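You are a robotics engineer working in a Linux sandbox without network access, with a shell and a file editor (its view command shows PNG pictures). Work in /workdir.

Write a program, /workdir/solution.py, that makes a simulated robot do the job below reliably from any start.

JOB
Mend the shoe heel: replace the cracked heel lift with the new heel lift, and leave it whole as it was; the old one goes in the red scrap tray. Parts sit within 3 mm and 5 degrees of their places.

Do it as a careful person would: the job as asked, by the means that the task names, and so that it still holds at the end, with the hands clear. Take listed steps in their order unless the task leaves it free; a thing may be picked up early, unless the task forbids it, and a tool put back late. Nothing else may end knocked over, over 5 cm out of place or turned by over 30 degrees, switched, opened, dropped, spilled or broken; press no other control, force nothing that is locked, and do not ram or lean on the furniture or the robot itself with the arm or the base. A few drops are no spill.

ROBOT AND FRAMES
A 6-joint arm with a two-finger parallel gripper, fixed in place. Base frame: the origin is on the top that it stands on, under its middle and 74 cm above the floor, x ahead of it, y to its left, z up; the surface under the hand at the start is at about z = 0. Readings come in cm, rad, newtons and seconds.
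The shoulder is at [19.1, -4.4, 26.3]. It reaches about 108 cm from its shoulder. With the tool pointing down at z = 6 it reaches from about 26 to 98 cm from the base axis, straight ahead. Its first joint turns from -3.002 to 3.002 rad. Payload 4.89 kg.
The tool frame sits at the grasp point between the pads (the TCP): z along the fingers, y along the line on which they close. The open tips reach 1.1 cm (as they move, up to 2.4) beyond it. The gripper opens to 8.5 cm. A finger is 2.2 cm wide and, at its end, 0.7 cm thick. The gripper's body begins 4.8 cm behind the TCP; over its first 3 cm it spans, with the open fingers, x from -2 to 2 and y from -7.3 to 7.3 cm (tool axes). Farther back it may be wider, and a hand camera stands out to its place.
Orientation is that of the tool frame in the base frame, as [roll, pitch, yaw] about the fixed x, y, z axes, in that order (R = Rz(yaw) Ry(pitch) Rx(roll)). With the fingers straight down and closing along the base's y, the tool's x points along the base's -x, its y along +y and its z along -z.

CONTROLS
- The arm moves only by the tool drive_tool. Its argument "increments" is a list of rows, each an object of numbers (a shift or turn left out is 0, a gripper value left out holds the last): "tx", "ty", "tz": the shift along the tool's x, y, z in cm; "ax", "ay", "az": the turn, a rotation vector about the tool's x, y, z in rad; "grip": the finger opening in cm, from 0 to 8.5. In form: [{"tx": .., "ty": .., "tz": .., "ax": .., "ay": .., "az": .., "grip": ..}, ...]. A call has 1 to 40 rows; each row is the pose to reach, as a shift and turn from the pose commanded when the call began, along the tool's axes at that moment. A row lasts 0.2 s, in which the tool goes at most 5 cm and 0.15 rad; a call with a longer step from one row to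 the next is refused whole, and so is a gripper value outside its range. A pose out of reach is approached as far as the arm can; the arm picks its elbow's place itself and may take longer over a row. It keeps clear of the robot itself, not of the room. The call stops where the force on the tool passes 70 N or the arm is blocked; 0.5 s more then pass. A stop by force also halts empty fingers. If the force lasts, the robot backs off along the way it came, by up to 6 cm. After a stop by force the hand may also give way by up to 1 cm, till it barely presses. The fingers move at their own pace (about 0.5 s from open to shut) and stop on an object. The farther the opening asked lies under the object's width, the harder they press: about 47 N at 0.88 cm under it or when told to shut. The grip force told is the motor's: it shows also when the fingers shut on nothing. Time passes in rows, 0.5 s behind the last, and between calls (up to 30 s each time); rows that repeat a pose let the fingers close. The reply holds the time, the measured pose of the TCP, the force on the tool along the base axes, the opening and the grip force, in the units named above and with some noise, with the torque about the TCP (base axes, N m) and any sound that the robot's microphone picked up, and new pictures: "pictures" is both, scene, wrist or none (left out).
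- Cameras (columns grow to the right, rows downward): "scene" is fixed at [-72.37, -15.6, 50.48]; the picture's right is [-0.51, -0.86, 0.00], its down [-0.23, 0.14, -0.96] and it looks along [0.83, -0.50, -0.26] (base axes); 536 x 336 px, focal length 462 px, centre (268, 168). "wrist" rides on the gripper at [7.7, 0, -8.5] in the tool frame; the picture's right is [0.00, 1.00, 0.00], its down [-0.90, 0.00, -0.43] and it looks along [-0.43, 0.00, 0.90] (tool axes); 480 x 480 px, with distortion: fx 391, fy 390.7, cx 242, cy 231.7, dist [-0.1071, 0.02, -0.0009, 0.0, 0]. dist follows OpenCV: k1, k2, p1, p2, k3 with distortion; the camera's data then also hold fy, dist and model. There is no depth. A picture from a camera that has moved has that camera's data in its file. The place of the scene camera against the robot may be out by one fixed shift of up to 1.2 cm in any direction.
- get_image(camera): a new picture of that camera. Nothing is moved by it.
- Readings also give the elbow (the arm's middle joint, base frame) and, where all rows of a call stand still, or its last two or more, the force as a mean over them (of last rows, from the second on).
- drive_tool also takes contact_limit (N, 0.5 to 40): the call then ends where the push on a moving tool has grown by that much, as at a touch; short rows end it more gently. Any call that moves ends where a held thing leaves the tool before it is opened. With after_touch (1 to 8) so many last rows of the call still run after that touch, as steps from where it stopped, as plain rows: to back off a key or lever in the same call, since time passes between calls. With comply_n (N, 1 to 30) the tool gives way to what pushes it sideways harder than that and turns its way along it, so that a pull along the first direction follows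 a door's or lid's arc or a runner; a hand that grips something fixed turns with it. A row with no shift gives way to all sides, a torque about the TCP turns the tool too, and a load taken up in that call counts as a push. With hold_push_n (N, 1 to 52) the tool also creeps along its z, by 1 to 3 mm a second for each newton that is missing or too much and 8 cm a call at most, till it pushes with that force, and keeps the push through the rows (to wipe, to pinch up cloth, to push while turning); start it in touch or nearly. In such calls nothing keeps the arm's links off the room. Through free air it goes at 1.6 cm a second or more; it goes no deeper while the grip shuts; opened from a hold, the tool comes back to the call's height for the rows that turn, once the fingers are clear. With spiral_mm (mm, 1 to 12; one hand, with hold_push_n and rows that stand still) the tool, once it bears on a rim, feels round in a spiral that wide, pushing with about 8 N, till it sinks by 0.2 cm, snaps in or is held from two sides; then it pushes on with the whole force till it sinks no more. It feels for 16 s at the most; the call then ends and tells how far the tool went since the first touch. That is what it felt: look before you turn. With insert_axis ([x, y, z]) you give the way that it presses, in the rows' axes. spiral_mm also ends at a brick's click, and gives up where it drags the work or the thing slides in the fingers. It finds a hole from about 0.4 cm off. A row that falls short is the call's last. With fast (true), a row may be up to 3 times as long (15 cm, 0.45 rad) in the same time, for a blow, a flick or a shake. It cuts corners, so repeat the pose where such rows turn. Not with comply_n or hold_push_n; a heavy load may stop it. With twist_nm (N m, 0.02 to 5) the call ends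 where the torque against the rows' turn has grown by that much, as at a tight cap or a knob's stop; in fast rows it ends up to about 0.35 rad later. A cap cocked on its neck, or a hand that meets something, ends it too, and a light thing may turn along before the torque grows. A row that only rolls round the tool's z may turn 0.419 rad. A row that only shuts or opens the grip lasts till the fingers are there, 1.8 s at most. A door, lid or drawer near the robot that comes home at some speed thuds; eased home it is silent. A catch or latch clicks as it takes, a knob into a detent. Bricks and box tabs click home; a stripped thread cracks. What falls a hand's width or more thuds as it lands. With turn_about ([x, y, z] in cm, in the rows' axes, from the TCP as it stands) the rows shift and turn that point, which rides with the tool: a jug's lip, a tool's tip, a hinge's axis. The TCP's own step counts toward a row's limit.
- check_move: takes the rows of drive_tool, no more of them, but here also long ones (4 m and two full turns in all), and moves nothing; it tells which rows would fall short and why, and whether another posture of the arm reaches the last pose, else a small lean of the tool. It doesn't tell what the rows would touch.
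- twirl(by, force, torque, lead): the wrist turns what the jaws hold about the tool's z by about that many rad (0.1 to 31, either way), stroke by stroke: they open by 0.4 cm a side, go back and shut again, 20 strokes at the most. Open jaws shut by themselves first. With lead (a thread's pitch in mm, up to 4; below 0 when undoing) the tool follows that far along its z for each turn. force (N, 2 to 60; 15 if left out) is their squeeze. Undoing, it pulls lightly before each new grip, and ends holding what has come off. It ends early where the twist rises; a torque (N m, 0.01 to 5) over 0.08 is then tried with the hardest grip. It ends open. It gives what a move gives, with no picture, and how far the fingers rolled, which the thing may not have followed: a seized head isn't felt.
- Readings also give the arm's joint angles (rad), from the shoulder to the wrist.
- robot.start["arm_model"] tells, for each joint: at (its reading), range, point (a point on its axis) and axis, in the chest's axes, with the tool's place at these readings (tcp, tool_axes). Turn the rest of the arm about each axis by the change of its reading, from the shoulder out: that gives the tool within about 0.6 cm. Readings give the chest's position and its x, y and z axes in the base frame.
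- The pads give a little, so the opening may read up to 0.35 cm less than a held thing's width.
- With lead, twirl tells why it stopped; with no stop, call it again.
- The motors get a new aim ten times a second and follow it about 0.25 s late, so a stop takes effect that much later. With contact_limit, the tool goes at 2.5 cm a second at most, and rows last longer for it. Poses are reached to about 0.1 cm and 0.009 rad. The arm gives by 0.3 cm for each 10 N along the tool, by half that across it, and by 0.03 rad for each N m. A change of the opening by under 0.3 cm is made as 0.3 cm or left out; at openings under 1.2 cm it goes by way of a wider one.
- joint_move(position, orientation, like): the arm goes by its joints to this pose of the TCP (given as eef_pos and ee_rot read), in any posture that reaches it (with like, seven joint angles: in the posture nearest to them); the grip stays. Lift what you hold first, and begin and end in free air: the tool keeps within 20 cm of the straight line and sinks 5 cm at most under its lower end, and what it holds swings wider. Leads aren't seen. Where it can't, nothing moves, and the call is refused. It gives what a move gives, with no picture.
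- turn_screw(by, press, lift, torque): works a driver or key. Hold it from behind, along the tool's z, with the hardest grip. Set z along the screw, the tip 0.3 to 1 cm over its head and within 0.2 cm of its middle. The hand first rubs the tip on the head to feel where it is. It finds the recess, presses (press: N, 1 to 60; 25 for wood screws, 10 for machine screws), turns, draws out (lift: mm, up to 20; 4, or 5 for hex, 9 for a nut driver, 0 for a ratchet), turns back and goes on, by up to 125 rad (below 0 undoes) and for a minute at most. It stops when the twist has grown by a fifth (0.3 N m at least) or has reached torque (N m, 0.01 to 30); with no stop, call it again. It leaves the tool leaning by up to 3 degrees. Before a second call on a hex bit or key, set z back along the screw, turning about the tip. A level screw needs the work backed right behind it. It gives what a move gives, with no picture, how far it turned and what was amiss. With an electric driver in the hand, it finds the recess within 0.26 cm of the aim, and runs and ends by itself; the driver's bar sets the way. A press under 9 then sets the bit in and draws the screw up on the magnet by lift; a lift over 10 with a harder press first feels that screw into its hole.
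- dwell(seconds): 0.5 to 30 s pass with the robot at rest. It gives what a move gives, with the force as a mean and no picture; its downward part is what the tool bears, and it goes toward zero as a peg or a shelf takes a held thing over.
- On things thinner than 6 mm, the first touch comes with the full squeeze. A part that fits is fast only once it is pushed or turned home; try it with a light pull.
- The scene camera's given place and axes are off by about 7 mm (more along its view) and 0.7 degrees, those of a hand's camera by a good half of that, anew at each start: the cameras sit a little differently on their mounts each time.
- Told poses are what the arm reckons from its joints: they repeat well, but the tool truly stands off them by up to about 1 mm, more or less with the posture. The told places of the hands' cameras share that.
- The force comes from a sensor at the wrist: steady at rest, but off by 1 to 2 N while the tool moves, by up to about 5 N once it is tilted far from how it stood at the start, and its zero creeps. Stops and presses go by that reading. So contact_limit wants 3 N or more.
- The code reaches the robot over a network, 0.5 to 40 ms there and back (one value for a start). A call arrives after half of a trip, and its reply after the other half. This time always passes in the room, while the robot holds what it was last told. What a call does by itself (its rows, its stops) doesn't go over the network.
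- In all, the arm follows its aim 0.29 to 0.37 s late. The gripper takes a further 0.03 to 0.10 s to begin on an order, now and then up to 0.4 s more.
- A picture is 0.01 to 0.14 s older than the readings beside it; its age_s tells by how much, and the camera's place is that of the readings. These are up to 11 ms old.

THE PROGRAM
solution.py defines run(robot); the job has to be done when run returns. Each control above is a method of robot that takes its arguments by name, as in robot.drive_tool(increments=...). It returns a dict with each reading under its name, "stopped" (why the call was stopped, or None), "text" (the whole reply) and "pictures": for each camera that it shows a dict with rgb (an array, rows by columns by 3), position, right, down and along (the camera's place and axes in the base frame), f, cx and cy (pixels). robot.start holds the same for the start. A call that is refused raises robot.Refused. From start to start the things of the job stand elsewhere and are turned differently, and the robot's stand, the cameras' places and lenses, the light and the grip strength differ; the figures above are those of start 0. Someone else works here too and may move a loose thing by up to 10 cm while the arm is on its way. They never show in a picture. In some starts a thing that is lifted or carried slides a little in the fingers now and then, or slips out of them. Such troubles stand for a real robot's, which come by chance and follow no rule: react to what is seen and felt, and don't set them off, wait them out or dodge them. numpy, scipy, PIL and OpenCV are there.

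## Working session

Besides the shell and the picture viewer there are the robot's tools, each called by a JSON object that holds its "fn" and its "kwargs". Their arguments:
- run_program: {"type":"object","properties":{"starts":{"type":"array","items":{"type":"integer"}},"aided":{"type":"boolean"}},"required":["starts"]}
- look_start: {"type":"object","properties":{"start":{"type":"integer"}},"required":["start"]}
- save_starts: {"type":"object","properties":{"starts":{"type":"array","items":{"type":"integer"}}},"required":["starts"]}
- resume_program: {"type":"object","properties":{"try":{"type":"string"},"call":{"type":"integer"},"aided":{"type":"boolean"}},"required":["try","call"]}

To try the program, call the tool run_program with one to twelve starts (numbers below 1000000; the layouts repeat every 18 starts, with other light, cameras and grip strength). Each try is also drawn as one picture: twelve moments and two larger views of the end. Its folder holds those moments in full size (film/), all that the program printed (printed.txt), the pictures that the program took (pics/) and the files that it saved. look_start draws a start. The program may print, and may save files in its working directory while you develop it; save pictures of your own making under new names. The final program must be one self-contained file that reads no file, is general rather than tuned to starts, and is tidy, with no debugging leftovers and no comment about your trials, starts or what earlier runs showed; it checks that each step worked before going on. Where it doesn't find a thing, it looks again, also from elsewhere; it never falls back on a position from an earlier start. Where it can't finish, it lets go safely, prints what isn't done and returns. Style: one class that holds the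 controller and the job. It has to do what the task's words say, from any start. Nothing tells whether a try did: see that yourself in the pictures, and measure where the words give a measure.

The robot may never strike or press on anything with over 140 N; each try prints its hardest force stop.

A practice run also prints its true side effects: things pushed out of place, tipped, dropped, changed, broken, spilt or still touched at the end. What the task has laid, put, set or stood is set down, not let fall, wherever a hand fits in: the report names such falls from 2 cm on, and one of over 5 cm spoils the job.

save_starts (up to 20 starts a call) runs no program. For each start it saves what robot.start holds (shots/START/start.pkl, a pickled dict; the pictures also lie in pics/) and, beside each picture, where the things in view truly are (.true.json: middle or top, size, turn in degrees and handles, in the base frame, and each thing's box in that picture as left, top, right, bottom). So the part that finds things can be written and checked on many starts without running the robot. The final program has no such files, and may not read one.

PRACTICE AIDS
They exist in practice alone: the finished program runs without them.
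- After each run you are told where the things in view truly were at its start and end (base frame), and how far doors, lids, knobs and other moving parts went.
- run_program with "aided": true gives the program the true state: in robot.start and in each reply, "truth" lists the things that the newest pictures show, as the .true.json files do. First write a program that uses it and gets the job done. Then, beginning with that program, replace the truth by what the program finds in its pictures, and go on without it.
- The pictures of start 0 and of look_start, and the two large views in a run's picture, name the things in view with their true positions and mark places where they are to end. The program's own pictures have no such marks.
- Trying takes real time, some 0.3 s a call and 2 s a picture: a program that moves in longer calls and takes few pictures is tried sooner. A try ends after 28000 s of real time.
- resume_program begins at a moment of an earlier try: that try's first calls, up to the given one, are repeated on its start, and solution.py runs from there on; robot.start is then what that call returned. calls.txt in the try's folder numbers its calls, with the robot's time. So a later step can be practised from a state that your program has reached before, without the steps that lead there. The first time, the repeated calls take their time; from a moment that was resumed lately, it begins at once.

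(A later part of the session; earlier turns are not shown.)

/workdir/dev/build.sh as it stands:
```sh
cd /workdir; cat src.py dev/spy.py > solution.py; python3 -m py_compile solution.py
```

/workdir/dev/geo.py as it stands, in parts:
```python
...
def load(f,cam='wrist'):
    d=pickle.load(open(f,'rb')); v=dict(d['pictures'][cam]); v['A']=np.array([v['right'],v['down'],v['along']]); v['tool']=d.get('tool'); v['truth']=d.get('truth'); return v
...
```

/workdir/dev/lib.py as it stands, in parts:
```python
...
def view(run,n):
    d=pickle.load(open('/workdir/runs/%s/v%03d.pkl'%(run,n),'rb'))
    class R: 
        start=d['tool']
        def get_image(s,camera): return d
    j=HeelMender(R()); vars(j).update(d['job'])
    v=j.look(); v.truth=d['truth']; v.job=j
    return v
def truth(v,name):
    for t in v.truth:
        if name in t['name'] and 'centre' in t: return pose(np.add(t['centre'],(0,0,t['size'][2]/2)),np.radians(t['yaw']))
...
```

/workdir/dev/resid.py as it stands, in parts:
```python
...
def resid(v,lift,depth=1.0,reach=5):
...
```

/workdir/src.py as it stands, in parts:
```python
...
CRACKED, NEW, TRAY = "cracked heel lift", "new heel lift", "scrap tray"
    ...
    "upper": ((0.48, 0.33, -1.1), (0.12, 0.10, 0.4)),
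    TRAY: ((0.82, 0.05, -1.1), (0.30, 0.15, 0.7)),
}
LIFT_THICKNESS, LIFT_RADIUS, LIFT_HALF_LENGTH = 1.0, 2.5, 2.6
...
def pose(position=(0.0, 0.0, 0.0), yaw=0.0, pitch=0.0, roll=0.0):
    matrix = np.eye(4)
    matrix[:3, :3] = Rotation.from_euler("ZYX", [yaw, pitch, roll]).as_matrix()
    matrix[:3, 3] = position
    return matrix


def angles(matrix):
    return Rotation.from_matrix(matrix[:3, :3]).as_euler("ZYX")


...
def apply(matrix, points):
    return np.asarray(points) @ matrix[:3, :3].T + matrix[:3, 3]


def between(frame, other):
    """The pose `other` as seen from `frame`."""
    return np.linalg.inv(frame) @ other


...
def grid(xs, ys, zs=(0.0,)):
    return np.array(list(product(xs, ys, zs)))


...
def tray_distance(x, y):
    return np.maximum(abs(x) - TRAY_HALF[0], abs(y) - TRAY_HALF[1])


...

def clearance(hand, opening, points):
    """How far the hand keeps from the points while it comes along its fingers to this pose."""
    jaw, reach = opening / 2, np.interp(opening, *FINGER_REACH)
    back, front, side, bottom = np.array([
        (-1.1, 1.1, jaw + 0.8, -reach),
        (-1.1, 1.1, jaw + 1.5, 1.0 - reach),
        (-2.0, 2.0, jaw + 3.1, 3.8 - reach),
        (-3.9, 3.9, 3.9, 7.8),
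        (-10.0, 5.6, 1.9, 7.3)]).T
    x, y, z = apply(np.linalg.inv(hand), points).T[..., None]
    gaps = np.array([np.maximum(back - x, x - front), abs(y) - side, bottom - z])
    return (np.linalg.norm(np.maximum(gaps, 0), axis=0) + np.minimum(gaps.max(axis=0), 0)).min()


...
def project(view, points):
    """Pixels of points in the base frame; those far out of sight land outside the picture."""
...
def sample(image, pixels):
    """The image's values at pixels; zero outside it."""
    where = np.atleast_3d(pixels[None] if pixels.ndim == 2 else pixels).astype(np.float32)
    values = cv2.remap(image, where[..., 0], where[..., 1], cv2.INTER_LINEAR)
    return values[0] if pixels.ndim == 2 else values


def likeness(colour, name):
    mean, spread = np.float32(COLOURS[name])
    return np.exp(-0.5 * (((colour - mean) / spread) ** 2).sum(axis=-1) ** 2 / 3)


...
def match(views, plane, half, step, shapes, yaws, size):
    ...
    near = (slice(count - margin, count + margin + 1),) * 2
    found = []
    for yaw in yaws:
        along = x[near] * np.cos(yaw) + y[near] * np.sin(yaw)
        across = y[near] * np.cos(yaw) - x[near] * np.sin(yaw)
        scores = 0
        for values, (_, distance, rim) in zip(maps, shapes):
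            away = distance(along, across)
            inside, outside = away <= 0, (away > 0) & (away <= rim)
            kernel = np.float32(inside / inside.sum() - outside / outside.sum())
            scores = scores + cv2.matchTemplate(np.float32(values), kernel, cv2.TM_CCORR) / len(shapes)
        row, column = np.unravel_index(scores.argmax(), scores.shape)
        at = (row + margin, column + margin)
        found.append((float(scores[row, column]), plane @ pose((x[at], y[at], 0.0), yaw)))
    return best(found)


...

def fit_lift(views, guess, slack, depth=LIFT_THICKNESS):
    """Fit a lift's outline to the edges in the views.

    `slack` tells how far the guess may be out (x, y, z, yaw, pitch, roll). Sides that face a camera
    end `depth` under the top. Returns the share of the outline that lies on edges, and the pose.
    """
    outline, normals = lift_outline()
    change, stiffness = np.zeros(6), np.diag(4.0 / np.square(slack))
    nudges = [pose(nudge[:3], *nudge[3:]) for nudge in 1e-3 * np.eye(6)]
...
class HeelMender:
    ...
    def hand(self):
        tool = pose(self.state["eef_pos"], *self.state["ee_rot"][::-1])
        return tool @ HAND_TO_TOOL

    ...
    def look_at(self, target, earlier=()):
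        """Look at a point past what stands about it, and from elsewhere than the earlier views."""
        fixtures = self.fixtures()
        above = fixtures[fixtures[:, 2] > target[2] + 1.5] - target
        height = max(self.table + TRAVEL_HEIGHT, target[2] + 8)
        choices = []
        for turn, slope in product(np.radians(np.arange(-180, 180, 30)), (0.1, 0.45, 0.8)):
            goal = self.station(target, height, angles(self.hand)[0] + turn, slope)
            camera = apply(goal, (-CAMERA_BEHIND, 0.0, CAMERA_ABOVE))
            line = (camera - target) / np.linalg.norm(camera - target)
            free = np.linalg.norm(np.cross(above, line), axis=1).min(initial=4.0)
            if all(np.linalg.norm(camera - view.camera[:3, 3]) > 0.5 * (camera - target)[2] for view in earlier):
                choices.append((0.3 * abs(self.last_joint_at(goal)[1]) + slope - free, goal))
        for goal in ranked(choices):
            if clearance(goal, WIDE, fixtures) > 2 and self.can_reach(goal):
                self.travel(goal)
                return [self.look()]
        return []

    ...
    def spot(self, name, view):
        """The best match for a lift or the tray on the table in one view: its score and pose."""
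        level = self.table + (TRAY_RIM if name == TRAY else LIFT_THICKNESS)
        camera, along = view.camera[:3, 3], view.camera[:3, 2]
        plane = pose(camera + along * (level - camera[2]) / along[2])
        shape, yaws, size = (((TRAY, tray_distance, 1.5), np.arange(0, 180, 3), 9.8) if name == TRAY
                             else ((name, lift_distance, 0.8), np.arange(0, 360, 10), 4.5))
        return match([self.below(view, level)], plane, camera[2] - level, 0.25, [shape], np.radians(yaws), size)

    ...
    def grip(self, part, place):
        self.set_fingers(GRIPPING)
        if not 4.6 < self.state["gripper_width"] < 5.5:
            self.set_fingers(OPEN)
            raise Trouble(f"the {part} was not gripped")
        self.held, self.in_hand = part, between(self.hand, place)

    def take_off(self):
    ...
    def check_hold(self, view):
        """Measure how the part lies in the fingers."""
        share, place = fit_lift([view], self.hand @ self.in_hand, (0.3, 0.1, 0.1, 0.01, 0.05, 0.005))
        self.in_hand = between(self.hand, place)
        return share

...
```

```bash
cd /workdir && python3 - <<'E'
import sys; sys.path.insert(0,'dev')
from lib import *
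import glob
np.set_printoptions(linewidth=200,precision=2,suppress=True)
ims=[];ms=[]
for run,n in (('011_start0',112),('011_start1',166),('011_start1',169),('011_start3',118)):
    fs=sorted(glob.glob('runs/%s/v*.pkl'%run)); n=min((int(f[-7:-4]) for f in fs),key=lambda k:abs(k-n))
    v=view(run,n); t=truth(v,'tray')
    ims.append(v.rgb[...,::-1].astype(np.uint8)); ms.append(cv2.cvtColor(np.uint8(255*likeness(v.colour,TRAY)),cv2.COLOR_GRAY2BGR))
    pts=grid(np.arange(-6.3,6.4,0.3),np.arange(-4.5,4.6,0.3)); pts=pts[tray_distance(pts[:,0],pts[:,1])>-1.3]
    c=sample(v.colour,project(v,apply(t,pts)))
    print(np.percentile(c,[10,50,90],axis=0).T.tolist().__repr__()[:0], np.percentile(c,[10,50,90],axis=0).T.ravel())
cv2.imwrite('view/a.png',cv2.resize(np.vstack([np.hstack(ims),np.hstack(ms)]),None,fx=0.7,fy=0.7))
E
grep -h -E "TRUE IN HAND|in_hand" runs/011_start{1,4,5}/log.txt | cut -c1-75 | head -50
```

```text
 [ 0.43  0.79  1.08  0.    0.06  0.14 -1.89 -1.41 -0.98]
 [ 0.48  0.95  1.14  0.01  0.09  0.17 -1.89 -1.5  -0.72]
 [ 0.48  0.94  1.13  0.01  0.09  0.16 -1.88 -1.46 -0.69]
 [ 0.38  0.81  1.05  0.    0.06  0.14 -1.86 -1.4  -0.91]
 61    69  in_hand B[-0.75 -0.02 -1.38|0.0 0.2 -0.1] hand S[0.75 0.02 17.19
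 67    75     TRUE IN HAND B[-0.81 -0.05 -1.30|0.1 0.2 -0.1] tilt 0
 67    75  in_hand B[-0.74 -0.07 -1.36|0.0 0.7 -0.1] hand S[2.69 -11.98 20.
 76    99  in_hand B[-0.71 -0.03 -1.36|0.0 -0.2 0.2] hand S[0.71 0.04 16.16
 82   105     TRUE IN HAND B[-0.79 0.01 -1.24|0.1 -0.2 0.4] tilt 0
 82   105  in_hand B[-0.74 -0.05 -1.31|-0.2 -1.3 0.3] hand S[-7.21 -13.88 2
 91   128  in_hand B[-0.73 -0.02 -1.45|0.0 0.0 0.1] hand S[0.73 0.02 15.25|
 97   134     TRUE IN HAND B[-0.80 -0.02 -1.37|0.1 -0.1 -0.2] tilt 0
 97   134  in_hand B[-0.67 -0.06 -1.41|0.0 1.6 0.1] hand S[0.72 -21.91 20.3
106   158  in_hand B[-0.74 -0.02 -1.43|0.0 0.2 -0.0] hand S[0.73 0.02 14.24
111   165       TRUE IN HAND B[-0.81 0.02 -1.37|0.1 0.1 -0.1] tilt 0
114   166       TRUE IN HAND B[-0.85 0.08 -1.35|0.1 0.0 -0.1] tilt 0
117   168       TRUE IN HAND B[-0.89 0.05 -1.35|0.1 0.1 -0.1] tilt 0
120   170       TRUE IN HAND B[-0.90 0.00 -1.33|0.1 0.0 -0.1] tilt 0
123   172       TRUE IN HAND B[-0.88 -0.00 -1.26|0.1 -0.2 0.2] tilt 0
126   173       TRUE IN HAND B[-0.87 -0.01 -1.33|0.1 0.1 -0.2] tilt 0
129   176       TRUE IN HAND B[-0.88 -0.02 -1.32|0.1 0.1 -0.1] tilt 0
132   180       TRUE IN HAND B[-0.89 0.03 -1.32|0.1 0.1 0.1] tilt 0
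135   184       TRUE IN HAND B[-0.89 0.02 -1.33|0.1 -0.2 0.1] tilt 0
138   186       TRUE IN HAND B[-0.87 -0.04 -1.32|0.1 0.2 0.0] tilt 0
141   189       TRUE IN HAND B[-0.92 0.02 -1.35|0.1 0.2 0.0] tilt 0
144   192       TRUE IN HAND B[-0.85 -0.02 -1.30|0.1 -0.2 0.2] tilt 0
147   194       TRUE IN HAND B[-0.83 -0.00 -1.31|0.1 -0.2 -0.1] tilt 0
150   198       TRUE IN HAND B[-0.89 -0.02 -1.31|0.1 0.2 -0.2] tilt 0
153   201       TRUE IN HAND B[-0.84 -0.02 -1.30|0.1 -0.1 -0.0] tilt 0
156   205       TRUE IN HAND B[-0.87 -0.00 -1.34|0.1 -0.1 -0.0] tilt 0
 44    63  in_hand B[-0.77 0.01 -1.39|-0.0 -0.4 0.1] hand S[0.78 -0.01 17.1
 50    69     TRUE IN HAND B[-0.70 -0.02 -1.28|-0.2 -0.4 0.0] tilt 0
 50    69  in_hand B[-0.69 0.04 -1.42|-0.1 1.2 0.1] hand S[-5.16 -11.95 20.
 59    92  in_hand B[-0.61 -0.04 -1.43|-0.0 -0.3 0.2] hand S[0.61 0.05 16.2
 65    97     TRUE IN HAND B[-0.62 0.02 -1.30|-0.2 -0.5 0.3] tilt 0
 65    97  in_hand B[-0.53 0.02 -1.43|0.0 0.5 0.2] hand S[-17.25 -9.82 20.4
 74   121  in_hand B[-0.74 -0.03 -1.38|0.5 -0.1 -0.2] hand S[0.74 0.02 15.1
 80   127     TRUE IN HAND B[-0.65 0.04 -1.29|-0.1 0.1 -0.1] tilt 0
 80   127  in_hand B[-0.63 0.06 -1.41|0.5 0.6 -0.2] hand S[-17.25 5.91 20.3
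 89   151  in_hand B[-0.73 -0.01 -1.42|-0.0 0.1 -0.1] hand S[0.73 0.01 14.2
 94   157       TRUE IN HAND B[-0.65 -0.01 -1.34|-0.2 0.1 -0.1] tilt 0
 44    60  in_hand B[-0.77 0.02 -1.42|-0.3 0.3 -0.2] hand S[0.76 -0.03 17.2
 50    66     TRUE IN HAND B[-0.78 0.02 -1.41|-0.2 0.2 0.1] tilt 0
 50    66  in_hand B[-0.71 0.00 -1.43|-0.3 1.5 -0.2] hand S[-7.33 -12.10 20
 59    90  in_hand B[-0.68 -0.03 -1.38|0.3 -0.1 -0.4] hand S[0.68 0.02 16.1
 65    96     TRUE IN HAND B[-0.65 -0.02 -1.39|0.3 -0.5 -0.2] tilt 0
 65    96  in_hand B[-0.64 -0.05 -1.38|0.3 0.6 -0.4] hand S[-11.26 -2.04 20
 74   120  in_hand B[-0.70 -0.03 -1.39|-0.1 0.3 0.2] hand S[0.69 0.03 15.20
 80   126     TRUE IN HAND B[-0.67 0.03 -1.41|-0.1 0.1 0.2] tilt 0
 80   126  in_hand B[-0.60 -0.03 -1.39|-0.1 2.5 0.2] hand S[10.59 -23.92 20
 89   151  in_hand B[-0.70 -0.03 -1.37|0.1 -0.2 -0.2] hand S[0.70 0.02 14.1
 94   158       TRUE IN HAND B[-0.63 -0.00 -1.47|-0.1 0.2 -0.1] tilt 3
```

View /workdir/view/a.png

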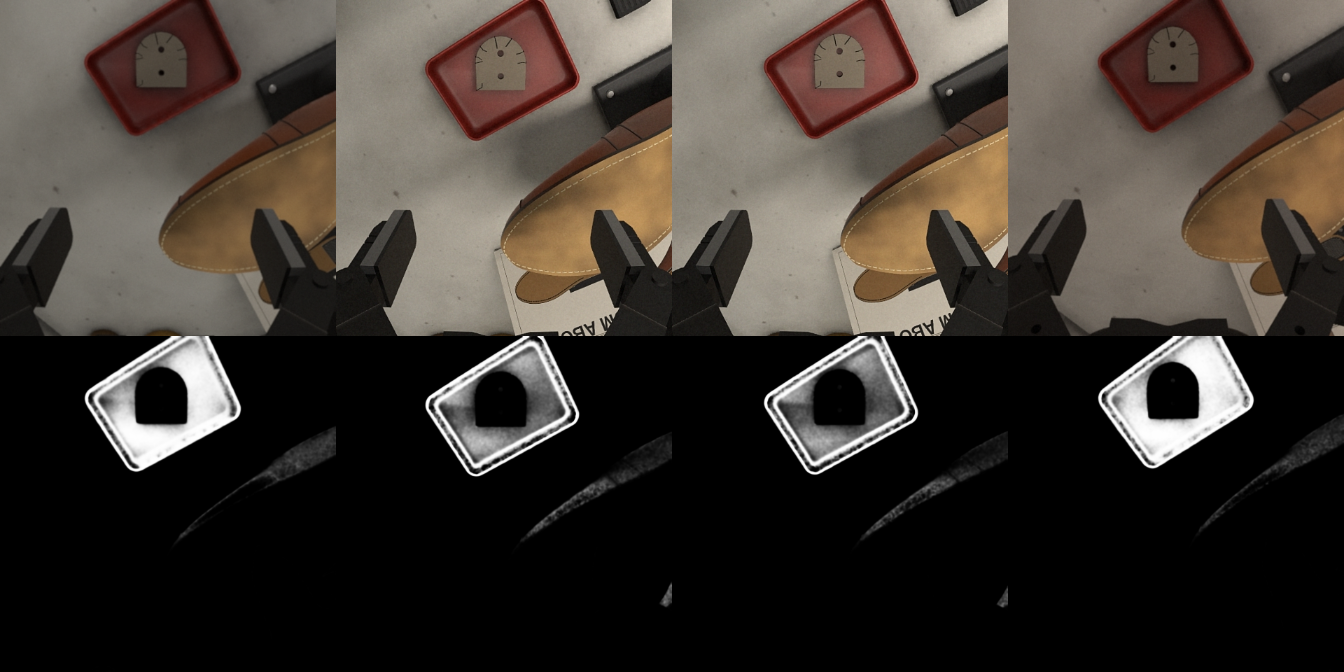

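```bash
cd /workdir && cat > dev/hold.py <<'E'
import sys,glob; sys.path.insert(0,'dev')
from resid import *
for run in sys.argv[1:]:
    for f in sorted(glob.glob('runs/%s/v*.pkl'%run)):
        d=pickle.load(open(f,'rb'))
        if not d['job']['held'] or d['job']['held']==CRACKED: continue
        n=int(f[-7:-4]); v=view(run,n); j=v.job
        ih=j.in_hand.copy(); ih[1,3]=0
        if abs(angles(ih)[0])>0.2: continue
        ih=pose(ih[:3,3],0,angles(ih)[1])
        r,fa,sc=resid(v,j.hand@ih,reach=7)
        out=''
        for dep in (1.0,0.85,0.7):
            sh,p=fit_lift([v],j.hand@ih,(0.5,0.3,1e-3,1e-4,0.2,1e-4),dep); e=between(j.hand@ih,p)
            out+=' | %.2f x%5.2f y%5.2f p%5.1f'%(sh,e[0,3],e[1,3],np.degrees(angles(e)[1]))
        print(run[-1],n,j.held[:4],np.array([np.nanmedian(r[k:k+7]) for k in (3,14,24)]),'str %5.2f'%np.nanmedian(r[54:]),out)
E
python3 dev/hold.py 011_start{0,1,2,3,4,5} 2>/dev/null
```

```text
0 53 rubb [ 0.   -0.08 -0.08] str  0.03  | 0.72 x 0.08 y 0.06 p  1.2 | 0.72 x 0.02 y 0.06 p -0.1 | 0.72 x-0.03 y 0.06 p -1.4
0 73 dark [ 0.03 -0.05 -0.07] str  0.02  | 0.72 x 0.05 y 0.06 p  0.8 | 0.72 x-0.01 y 0.06 p -0.5 | 0.72 x-0.06 y 0.06 p -1.7
0 88 pale [ 0.   -0.11 -0.08] str  0.02  | 0.71 x 0.09 y 0.06 p  1.5 | 0.69 x 0.03 y 0.06 p  0.2 | 0.69 x-0.02 y 0.07 p -1.0
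1 67 rubb [-0.06 -0.02  0.06] str  0.01  | 0.74 x 0.02 y-0.07 p  0.3 | 0.74 x-0.04 y-0.07 p -1.1 | 0.72 x-0.09 y-0.07 p -2.3
1 82 dark [-0.03  0.01  0.06] str  0.15  | 0.54 x-0.01 y-0.05 p -1.7 | 0.54 x-0.07 y-0.05 p -3.1 | 0.51 x-0.11 y-0.05 p -4.7
1 97 pale [-0.06 -0.09  0.05] str  0.01  | 0.69 x 0.07 y-0.06 p  1.2 | 0.71 x 0.01 y-0.06 p -0.2 | 0.71 x-0.04 y-0.06 p -1.4
2 50 rubb [ 0.04 -0.07 -0.1 ] str  0.01  | 0.74 x 0.07 y 0.08 p  1.3 | 0.74 x 0.01 y 0.08 p -0.0 | 0.71 x-0.05 y 0.08 p -1.3
2 65 dark [ 0.02 -0.07 -0.1 ] str  0.02  | 0.74 x 0.06 y 0.07 p  1.0 | 0.74 x 0.01 y 0.07 p -0.3 | 0.71 x-0.05 y 0.08 p -1.6
2 80 pale [ 0.04 -0.04 -0.17] str  0.03  | 0.61 x 0.04 y 0.09 p  0.3 | 0.62 x-0.02 y 0.09 p -1.3 | 0.59 x-0.07 y 0.09 p -2.6
2 273 new  [ 0.08 -0.04 -0.11] str -0.02  | 0.71 x 0.03 y 0.12 p  1.2 | 0.72 x-0.03 y 0.12 p -0.2 | 0.69 x-0.08 y 0.13 p -1.4
2 288 pale [ 0.02 -0.12 -0.09] str -0.02  | 0.62 x 0.09 y 0.08 p  2.3 | 0.61 x 0.02 y 0.08 p  1.0 | 0.54 x-0.00 y 0.12 p  0.3
2 337 dark [ 0.11  0.01 -0.08] str -0.06  | 0.67 x-0.02 y 0.12 p  0.9 | 0.66 x-0.08 y 0.12 p -0.4 | 0.46 x-0.11 y 0.09 p -1.2
2 352 rubb [ 0.04 -0.05 -0.16] str -0.07  | 0.61 x 0.05 y 0.15 p  2.6 | 0.56 x-0.01 y 0.14 p  1.3 | 0.56 x-0.07 y 0.13 p  0.0
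3 53 rubb [-0.05 -0.03  0.03] str -0.04  | 0.76 x 0.04 y-0.05 p  1.6 | 0.77 x-0.02 y-0.05 p  0.3 | 0.77 x-0.07 y-0.05 p -1.0
3 73 dark [-0.06 -0.01  0.06] str -0.02  | 0.77 x 0.01 y-0.08 p  0.6 | 0.77 x-0.04 y-0.07 p -0.7 | 0.77 x-0.09 y-0.07 p -1.9
3 88 pale [-0.05 -0.03  0.05] str -0.02  | 0.76 x 0.03 y-0.06 p  1.1 | 0.76 x-0.03 y-0.06 p -0.3 | 0.77 x-0.08 y-0.05 p -1.5
4 50 rubb [-0.01 -0.08 -0.07] str -0.01  | 0.71 x 0.08 y 0.04 p  2.0 | 0.69 x 0.02 y 0.04 p  0.7 | 0.69 x-0.03 y 0.04 p -0.5
4 65 dark [-0.06 -0.08 -0.06] str  0.04  | 0.71 x 0.08 y 0.02 p  0.8 | 0.67 x 0.02 y 0.02 p -0.4 | 0.66 x-0.03 y 0.02 p -1.6
4 80 pale [-0.02 -0.09 -0.14] str  0.04  | 0.62 x 0.10 y 0.06 p  1.2 | 0.62 x 0.04 y 0.05 p -0.0 | 0.61 x-0.01 y 0.05 p -1.2
5 50 rubb [-0.03 -0.07 -0.03] str  0.00  | 0.71 x 0.07 y 0.00 p  1.4 | 0.71 x 0.01 y-0.00 p  0.1 | 0.69 x-0.04 y-0.00 p -1.1
5 65 dark [-0.06 -0.03  0.02] str  0.00  | 0.67 x 0.03 y-0.05 p  0.8 | 0.67 x-0.02 y-0.05 p -0.5 | 0.67 x-0.08 y-0.05 p -1.7
5 80 pale [-0.06 -0.12 -0.03] str  0.00  | 0.71 x 0.10 y-0.03 p  2.3 | 0.67 x 0.04 y-0.03 p  1.0 | 0.59 x 0.05 y 0.01 p  1.1
```

```bash
cd /workdir && python3 - <<'E'
s=open('src.py').read()
s=s.replace("TRAY: ((0.82, 0.05, -1.1), (0.30, 0.15, 0.7))","TRAY: ((0.82, 0.06, -1.2), (0.42, 0.12, 1.0))")
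s=s.replace("inside, outside = away <= 0, (away > 0) & (away <= rim)","inside, outside = (away <= 0) & (away > -2 * rim), (away > 0) & (away <= rim)")
s=s.replace("(TRAY, tray_distance, 1.5), np.arange(0, 180, 3), 9.8)","(TRAY, tray_distance, 0.9), np.arange(0, 180, 3), 9.2)")
s=s.replace("(0.1, 0.45, 0.8)","(0.2, 0.5, 0.8)")
s=s.replace("def fit_lift(views, guess, slack, depth=LIFT_THICKNESS):","def fit_lift(views, guess, slack, depth=0.85):")
s=s.replace('''        self.held, self.in_hand = part, between(self.hand, place)
''','''        self.held, self.in_hand = part, centred(between(self.hand, place))
''')
s=s.replace('''        share, place = fit_lift([view], self.hand @ self.in_hand, (0.3, 0.1, 0.1, 0.01, 0.05, 0.005))
        self.in_hand = between(self.hand, place)
''','''        share, place = fit_lift([view], self.hand @ self.in_hand, (0.5, 0.2, 0.05, 1e-4, 0.1, 1e-4))
        self.in_hand = centred(between(self.hand, place))
''')
s=s.replace('''def clearance(hand''','''def centred(in_hand):
    """A lift's pose in the hand once the fingers have centred and squared it."""
    quarters = np.round(angles(in_hand)[0] / (np.pi / 2))
    lean = np.arctan2(in_hand[0, 2], in_hand[2, 2])
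    return pose(in_hand[:3, 3] * (1, 0, 1), pitch=lean) @ pose(yaw=quarters * np.pi / 2)


def clearance(hand''')
open('src.py','w').write(s)
E
sh dev/build.sh
cat > dev/sum.sh <<'E'
for r in "$@"; do echo "== $r $(tail -1 runs/$r/log.txt | cut -c1-10)"; grep -E "RAISED|heard: [^ps]|spiral|force stop|passed" runs/$r/log.txt | awk '{k=$0; sub(/^ *[0-9]+ +[0-9]+ +[a-z_]+ /,"",k); if(k!=p) print; p=k}' | cut -c1-170; done
E
```

```text
(no output)
```

{"fn": "run_program", "kwargs": {"starts": [0,1,3,4,5,6,7,8], "aided": true}}

```text
start 0: the program ran to its end; ended at 434 s after 245 calls; force stops 0; side effects: none; picture: runs/012_start0/film.png
truly, at the start (base frame, cm): new heel lift middle [23.6, -54.1, 0.5], turned 148.0 degrees; pale heel lift middle [30.9, -60.9, 13.3], turned -90.0 degrees; dark heel lift middle [30.9, -60.9, 14.3], turned -90.0 degrees; black rubber heel tip middle [30.9, -60.9, 15.3], turned -90.0 degrees; cracked heel lift middle [30.9, -60.9, 12.3], turned -90.0 degrees; heel scrap top [20.4, -78.0, 0.4], turned -90.0 degrees
truly, at the end (base frame, cm): new heel lift middle [30.9, -60.9, 12.3], turned -90.0 degrees; pale heel lift middle [30.9, -60.9, 13.3], turned -91.0 degrees; dark heel lift middle [30.9, -60.9, 14.3], turned -90.0 degrees; black rubber heel tip middle [30.9, -60.9, 15.3], turned -90.0 degrees; cracked heel lift middle [19.7, -78.1, 0.9], turned -30.0 degrees; heel scrap top [20.4, -78.0, 0.4], turned -90.0 degrees; leaflet middle [51.5, -60.3, 13.3], turned -74.0 degrees; red scrap tray middle [20.4, -78.0, 1.2], turned -90.0 degrees; letter s type middle [32.1, -27.7, 2.0], turned -90.0 degrees; letter e type middle [26.7, -27.7, 2.0], turned -90.0 degrees; letter o type middle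 [21.3, -27.7, 2.0], turned -90.0 degrees; type board middle [29.4, -25.0, 0.6], turned -90.0 degrees; letter d type middle [26.7, -22.3, 2.0], turned -90.0 degrees; letter l type middle [37.5, -22.3, 2.0], turned -90.0 degrees; letter m type middle [21.3, -22.3, 2.0], turned -90.0 degrees
the cracked heel lift left the fingers
the new heel lift left the fingers
the pale heel lift left the fingers
the hand did not get where it should (stopped in row 4: the held thing left the tool; the commanded pose is now the measured one)

start 1: the program ran to its end; ended at 369 s after 212 calls; force stops 0; side effects: none; picture: runs/012_start1/film.png
truly, at the start (base frame, cm): new heel lift middle [80.1, -30.2, 14.5], turned -119.0 degrees; pale heel lift middle [70.7, -43.7, 27.3], turned -135.0 degrees; dark heel lift middle [70.7, -43.7, 28.3], turned -135.0 degrees; black rubber heel tip middle [70.7, -43.7, 29.3], turned -135.0 degrees; cracked heel lift middle [70.7, -43.7, 26.3], turned -135.0 degrees; heel scrap top [51.2, -48.4, 14.4], turned -135.0 degrees; red scrap tray middle [51.2, -48.4, 15.2], turned -135.0 degrees
truly, at the end (base frame, cm): new heel lift middle [70.7, -43.8, 26.3], turned -135.0 degrees; pale heel lift middle [70.7, -43.7, 27.3], turned -135.0 degrees; dark heel lift middle [70.7, -43.7, 28.3], turned -135.0 degrees; black rubber heel tip middle [70.7, -43.7, 29.3], turned -135.0 degrees; cracked heel lift middle [50.7, -47.7, 14.9], turned -75.0 degrees; heel scrap top [51.2, -48.4, 14.4], turned -135.0 degrees; leaflet middle [77.7, -63.4, 27.3], turned -133.0 degrees; red scrap tray middle [51.2, -48.4, 15.2], turned -135.0 degrees; letter s type middle [95.0, -21.1, 16.0], turned -135.0 degrees; letter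 e type middle [91.2, -17.3, 16.0], turned -135.0 degrees; type board middle [95.0, -17.3, 14.6], turned -135.0 degrees
the dark heel lift was not gripped
the dark heel lift is not where it was

start 3: the program ran to its end; ended at 349 s after 202 calls; force stops 0; side effects: none; picture: runs/012_start3/film.png
truly, at the start (base frame, cm): new heel lift middle [19.9, -46.0, 0.5], turned -168.0 degrees; pale heel lift middle [30.9, -60.9, 13.3], turned -90.0 degrees; dark heel lift middle [30.9, -60.9, 14.3], turned -90.0 degrees; black rubber heel tip middle [30.9, -60.9, 15.3], turned -90.0 degrees; cracked heel lift middle [30.9, -60.9, 12.3], turned -90.0 degrees; letter s type middle [32.1, -27.7, 2.0], turned -90.0 degrees; letter l type middle [37.5, -22.3, 2.0], turned -90.0 degrees; blank type space middle [32.1, -22.3, 1.8], turned -90.0 degrees; letter e type middle [26.7, -27.7, 2.0], turned -90.0 degrees; letter d type middle [26.7, -22.3, 2.0], turned -90.0 degrees; type board middle [29.4, -25.0, 0.6], turned -90.0 degrees; letter o type middle [21.3, -27.7, 2.0], turned -90.0 degrees; letter m type middle [21.3, -22.3, 2.0], turned -90.0 degrees; black end stop middle [35.9, -11.2, 0.6], turned -90.0 degrees; brass thumb nut middle [35.9, -3.5, 0.6], turned -90.0 degrees
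truly, at the end (base frame, cm): new heel lift middle [30.9, -60.9, 12.3], turned -90.0 degrees; pale heel lift middle [30.9, -60.9, 13.3], turned -90.0 degrees; dark heel lift middle [30.9, -60.9, 14.3], turned -90.0 degrees; black rubber heel tip middle [30.9, -60.9, 15.3], turned -90.0 degrees; cracked heel lift middle [19.5, -78.0, 0.9], turned -30.0 degrees; heel scrap top [20.4, -78.0, 0.4], turned -90.0 degrees; leaflet middle [54.0, -64.8, 13.3], turned -89.0 degrees; red scrap tray middle [20.4, -78.0, 1.2], turned -90.0 degrees; letter e type middle [26.7, -27.7, 2.0], turned -90.0 degrees; type board middle [29.4, -25.0, 0.6], turned -90.0 degrees
the pale heel lift left the fingers

start 4: the program ran to its end; ended at 370 s after 202 calls; force stops 0; side effects: none; picture: runs/012_start4/film.png
truly, at the start (base frame, cm): new heel lift middle [49.4, -22.2, 0.5], turned -117.0 degrees; pale heel lift middle [57.8, -28.3, 13.3], turned -45.0 degrees; dark heel lift middle [57.8, -28.3, 14.3], turned -45.0 degrees; black rubber heel tip middle [57.8, -28.3, 15.3], turned -45.0 degrees; cracked heel lift middle [57.8, -28.3, 12.3], turned -45.0 degrees; heel scrap top [62.5, -47.8, 0.4], turned -45.0 degrees
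truly, at the end (base frame, cm): new heel lift middle [57.9, -28.3, 12.3], turned -45.0 degrees; pale heel lift middle [57.8, -28.3, 13.3], turned -45.0 degrees; dark heel lift middle [57.9, -28.3, 14.3], turned -45.0 degrees; black rubber heel tip middle [57.8, -28.3, 15.3], turned -45.0 degrees; cracked heel lift middle [61.8, -48.2, 0.9], turned 16.0 degrees; heel scrap top [62.5, -47.8, 0.4], turned -45.0 degrees; leaflet middle [72.0, -10.5, 13.3], turned -47.0 degrees; red scrap tray middle [62.5, -47.8, 1.2], turned -45.0 degrees; type board middle [31.4, -4.0, 0.6], turned -45.0 degrees

start 5: the program ran to its end; ended at 326 s after 185 calls; force stops 0; side effects: none; picture: runs/012_start5/film.png
truly, at the start (base frame, cm): new heel lift middle [53.0, -18.9, 14.5], turned -152.0 degrees; pale heel lift middle [67.2, -33.1, 27.3], turned -135.0 degrees; dark heel lift middle [67.2, -33.1, 28.3], turned -135.0 degrees; black rubber heel tip middle [67.2, -33.1, 29.3], turned -135.0 degrees; cracked heel lift middle [67.2, -33.1, 26.3], turned -135.0 degrees; heel scrap top [47.7, -37.8, 14.4], turned -135.0 degrees
truly, at the end (base frame, cm): new heel lift middle [67.2, -33.1, 26.3], turned -135.0 degrees; pale heel lift middle [67.2, -33.1, 27.3], turned -135.0 degrees; dark heel lift middle [67.2, -33.1, 28.3], turned -135.0 degrees; black rubber heel tip middle [67.2, -33.1, 29.3], turned -135.0 degrees; cracked heel lift middle [47.9, -36.5, 14.9], turned -75.0 degrees; heel scrap top [47.7, -37.8, 14.4], turned -135.0 degrees; leaflet middle [76.8, -53.8, 27.3], turned -134.0 degrees; red scrap tray middle [47.7, -37.8, 15.2], turned -135.0 degrees
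the dark heel lift left the fingers
the hand did not get where it should (stopped in row 4: the held thing left the tool; the commanded pose is now the measured one)

start 6: the program ran to its end; ended at 324 s after 184 calls; force stops 0; side effects: none; picture: runs/012_start6/film.png
truly, at the start (base frame, cm): new heel lift middle [57.1, -17.0, 14.5], turned -168.0 degrees; pale heel lift middle [70.7, -29.5, 27.3], turned -135.0 degrees; dark heel lift middle [70.7, -29.5, 28.3], turned -135.0 degrees; black rubber heel tip middle [70.7, -29.5, 29.3], turned -135.0 degrees; cracked heel lift middle [70.7, -29.5, 26.3], turned -135.0 degrees; heel scrap top [51.2, -34.2, 14.4], turned -135.0 degrees; red scrap tray middle [51.2, -34.2, 15.2], turned -135.0 degrees
truly, at the end (base frame, cm): new heel lift middle [70.7, -29.5, 26.3], turned -135.0 degrees; pale heel lift middle [70.7, -29.6, 27.3], turned -135.0 degrees; dark heel lift middle [70.7, -29.5, 28.3], turned -135.0 degrees; black rubber heel tip middle [70.7, -29.5, 29.3], turned -135.0 degrees; cracked heel lift middle [50.6, -33.5, 14.9], turned -75.0 degrees; heel scrap top [51.2, -34.2, 14.4], turned -135.0 degrees; leaflet middle [83.7, -44.4, 27.3], turned -147.0 degrees; red scrap tray middle [51.2, -34.2, 15.2], turned -135.0 degrees; letter s type middle [95.0, -6.9, 16.0], turned -135.0 degrees; letter e type middle [91.2, -3.1, 16.0], turned -135.0 degrees; letter o type middle [87.4, 0.7, 16.0], turned -135.0 degrees; type board middle [95.0, -3.1, 14.6], turned -135.0 degrees; blank type space middle [98.9, -3.1, 15.8], turned -135.0 degrees; letter d type middle [95.0, 0.7, 16.0], turned -135.0 degrees; letter l type middle [102.7, -6.9, 16.0], turned -135.0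 degrees; letter m type middle [91.2, 4.5, 16.0], turned -135.0 degrees

start 7: the program ran to its end; ended at 334 s after 184 calls; force stops 0; side effects: none; picture: runs/012_start7/film.png
truly, at the start (base frame, cm): new heel lift middle [57.1, -40.4, 14.5], turned -62.0 degrees; pale heel lift middle [67.2, -47.2, 27.3], turned -135.0 degrees; dark heel lift middle [67.2, -47.2, 28.3], turned -135.0 degrees; black rubber heel tip middle [67.2, -47.2, 29.3], turned -135.0 degrees; cracked heel lift middle [67.2, -47.2, 26.3], turned -135.0 degrees; heel scrap top [47.7, -51.9, 14.4], turned -135.0 degrees
truly, at the end (base frame, cm): new heel lift middle [67.1, -47.2, 26.3], turned -135.0 degrees; pale heel lift middle [67.2, -47.2, 27.3], turned -134.0 degrees; dark heel lift middle [67.2, -47.2, 28.3], turned -135.0 degrees; black rubber heel tip middle [67.2, -47.2, 29.3], turned -135.0 degrees; cracked heel lift middle [48.0, -50.5, 14.9], turned -75.0 degrees; heel scrap top [47.7, -51.9, 14.4], turned -135.0 degrees; leaflet middle [74.8, -64.8, 27.3], turned -142.0 degrees; red scrap tray middle [47.7, -51.9, 15.2], turned -135.0 degrees

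start 8: the program ran to its end; ended at 330 s after 185 calls; force stops 0; side effects: none; picture: runs/012_start8/film.png
truly, at the start (base frame, cm): new heel lift middle [63.7, -28.2, 14.5], turned -1.0 degrees; pale heel lift middle [67.2, -40.2, 27.3], turned -135.0 degrees; dark heel lift middle [67.2, -40.2, 28.3], turned -135.0 degrees; black rubber heel tip middle [67.2, -40.2, 29.3], turned -135.0 degrees; cracked heel lift middle [67.2, -40.2, 26.3], turned -135.0 degrees; heel scrap top [47.7, -44.8, 14.4], turned -135.0 degrees; letter o type middle [83.9, -9.9, 16.0], turned -135.0 degrees
truly, at the end (base frame, cm): new heel lift middle [67.2, -40.2, 26.3], turned -135.0 degrees; pale heel lift middle [67.2, -40.1, 27.3], turned -135.0 degrees; dark heel lift middle [67.2, -40.1, 28.3], turned -135.0 degrees; black rubber heel tip middle [67.2, -40.2, 29.3], turned -135.0 degrees; cracked heel lift middle [47.2, -44.2, 14.9], turned -75.0 degrees; heel scrap top [47.7, -44.8, 14.4], turned -135.0 degrees; leaflet middle [76.0, -60.4, 27.3], turned -153.0 degrees; red scrap tray middle [47.7, -44.8, 15.2], turned -135.0 degrees; letter s type middle [91.5, -17.5, 16.0], turned -135.0 degrees; letter e type middle [87.7, -13.7, 16.0], turned -135.0 degrees; letter o type middle [83.9, -9.9, 16.0], turned -135.0 degrees; type board middle [91.5, -13.7, 14.6], turned -135.0 degrees; blank type space middle [95.3, -13.7, 15.8], turned -135.0 degrees; letter d type middle [91.5, -9.9, 16.0], turned -135.0 degrees; letter l type middle [99.1, -17.5, 16.0], turned -135.0 degrees; letter m type middle [87.7, -6.1, 16.0], turned -135.0 degrees
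```

```bash
cd /workdir && for s in 0 3 5; do echo == $s; grep -B3 -A22 "left the tool" runs/012_start$s/log.txt | grep -v -E "look_at|colour|RAISED|find_on|check_hold|locate|measure_lift" | cut -c1-165 | awk '/left the tool/{c=8} c>0{print; c--} '; done; echo == 1;  grep -B8 -A3 "grip RAISED" runs/012_start1/log.txt | cut -c1-165
```

```text
== 0
 94   160     * drive_tool S[0.67 -0.01 20.47|-0.0 -0.1 0.1] F [0.3, 0.2, -0.6] w 4.04 0.0 ['stopped in row 5: the held thing left the tool; the commanded pose is ']
101   165   rest (view98, view101) S[0.04 0.04 12.76|0.1 -0.0 0.0] -> (0.85, S[0.04 0.04 12.75|0.1 -0.0 0.0])
101   165 place None ['cracked heel lift']
101   165 take_off()
106   173  grip(cracked heel lift, S[-0.00 -0.00 12.80|0.0 0.0 0.0]) -> None 
106   173  in_hand B[-0.65 0.00 -1.43|0.0 0.1 0.0] hand S[0.65 0.02 14.24|-0.0 -0.1 0.1]
108   176 scrap()
108   176   find_tray()
136   222     * drive_tool S[-7.26 -7.93 11.33|58.2 0.3 -0.3] F [0.1, 0.7, -0.2] w 4.04 0.1 ['stopped in row 7: the held thing left the tool; the commanded pose is '
141   227      TRUTH new heel lift S[-7.41 -7.34 1.00|-138.9 0.0 0.0] tilt 0
141   227   spot(new heel lift, view141) -> (0.84, S[-7.30 -7.41 1.00|-139.9 0.0 0.0]) 
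144   230    rest (view141, view144) S[-7.30 -7.21 0.90|-139.9 0.0 0.0] -> (1.00, S[-7.32 -7.31 0.99|-138.5 0.0 0.0])
144   230 place S[-7.32 -7.31 1.00|-138.5 0.0 0.0] []
144   230 pick_up(new heel lift)
145   230  choose_grasp(new heel lift) -> S[-7.85 -7.78 2.38|41.5 -0.0 -0.0] 
149   240  fit (view149) S[-7.32 -7.31 1.00|-138.5 0.0 0.0] -> (1.00, S[-7.36 -7.29 1.00|-138.7 0.0 0.0])
183   322     * drive_tool S[-17.31 -9.95 9.28|-0.2 -0.3 0.1] F [0.7, 0.8, -0.1] w 4.04 0.1 ['stopped in row 6: the held thing left the tool; the commanded pose is '
188   327      TRUTH pale heel lift S[-18.21 -9.86 1.00|0.1 -0.0 0.0] tilt 0
188   327   spot(pale heel lift, view188) -> (0.88, S[-18.40 -9.75 1.00|0.1 -0.0 0.0]) 
191   330    rest (view188, view191) S[-18.20 -9.95 0.90|0.1 -0.0 0.0] -> (0.93, S[-18.13 -9.85 0.80|0.4 -0.0 0.0])
191   330 place S[-18.13 -9.85 0.80|0.4 -0.0 0.0] ['new heel lift']
191   330 pick_up(pale heel lift)
192   330  choose_grasp(pale heel lift) -> S[-17.43 -9.85 2.18|0.4 -0.0 0.0] 
196   340  fit (view196) S[-18.13 -9.85 0.80|0.4 -0.0 0.0] -> (0.76, S[-18.05 -9.87 0.80|0.5 -0.0 0.0])
245   434     * drive_tool S[0.11 -0.00 18.64|-0.1 -0.1 0.2] F [0.9, 0.3, -0.4] w 1.48 0.1 ['stopped in row 4: the held thing left the tool; the commanded pose is ']
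== 3
 78   126     * drive_tool S[0.72 -0.05 17.19|0.2 0.1 0.0] F [0.1, 0.1, -0.3] w 4.03 0.1 ['stopped in row 7: the held thing left the tool; the commanded pose is ']
 83   130      TRUTH pale heel lift S[-0.06 0.01 13.81|1.0 -0.0 0.0] tilt 0
 86   132   rest (view83, view86) S[0.00 -0.05 13.81|0.9 -0.0 0.0] -> (0.98, S[0.00 -0.05 13.81|0.9 -0.0 0.0])
 86   132 place None ['cracked heel lift', 'pale heel lift']
 86   132 take_off()
 91   140  grip(pale heel lift, S[-0.00 -0.00 13.80|-0.0 0.0 -0.0]) -> None 
 91   140  in_hand B[-0.69 0.00 -1.42|0.0 -0.2 0.0] hand S[0.69 0.03 15.22|0.2 0.2 -0.2]
 93   143 park()
== 5
 66   104      * drive_tool S[-11.19 -2.01 3.86|-0.5 0.4 -0.3] F [0.6, 0.1, 1.4] w 4.03 0.0 ['stopped in row 34: the held thing left the tool; the commanded pose is'
 71   111      TRUTH dark heel lift S[-12.26 -1.77 0.99|2.4 -0.0 0.0] tilt 0
 71   111   spot(dark heel lift, view71) -> (0.77, S[-12.27 -1.77 1.00|5.4 -0.0 0.0]) 
 74   113    rest (view71, view74) S[-11.99 -1.77 0.90|5.4 -0.0 0.0] -> (1.00, S[-12.23 -1.74 0.98|2.6 -0.0 0.0])
 74   113 place S[-12.23 -1.74 1.00|2.6 -0.0 0.0] ['cracked heel lift', 'pale heel lift']
 74   113 take_off()
 79   122  grip(pale heel lift, S[0.00 -0.00 13.80|0.0 0.0 -0.0]) -> None 
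 79   122  in_hand B[-0.70 0.00 -1.39|0.0 0.1 0.0] hand S[0.70 0.00 15.19|-0.1 -0.1 0.2]
185   326     * drive_tool S[0.13 -0.01 18.64|0.2 0.1 0.0] F [0.7, 1.1, 0.0] w 1.49 0.0 ['stopped in row 4: the held thing left the tool; the commanded pose is ']
== 1
138   236  check_hold -> 0.62 
138   236  in_hand B[-0.73 0.00 -1.38|0.0 0.6 0.0] hand S[0.66 -6.97 20.48|0.2 -0.5 -0.2]
141   244     * drive_tool S[0.74 -0.00 15.22|-0.0 -0.4 -0.2] F [-0.5, 0.0, 1.4] w 4.99 33.3 ['stopped in row 19: the force on the tool changed by as much as was ask
143   248 pick_up(dark heel lift)
144   248  choose_grasp(dark heel lift) -> S[-7.22 -13.99 2.38|0.0 -0.0 0.0] 
148   257     TRUTH pale heel lift S[-0.11 -0.00 13.86|0.1 -0.0 0.0] tilt 0
148   257  fit (view148) S[-7.92 -13.99 1.00|0.0 -0.0 0.0] -> (1.00, S[-7.89 -14.04 1.00|-0.0 -0.0 0.0])
148   257  colour [ 0.32  0.23 -1.47] dark heel lift
151   263  grip RAISED Trouble('the dark heel lift was not gripped')
151   263 pick_up RAISED Trouble('the dark heel lift was not gripped')
151   263 pick_up(dark heel lift)
152   263  choose_grasp(dark heel lift) -> S[-7.22 -13.99 2.38|0.0 -0.0 0.0] 
```

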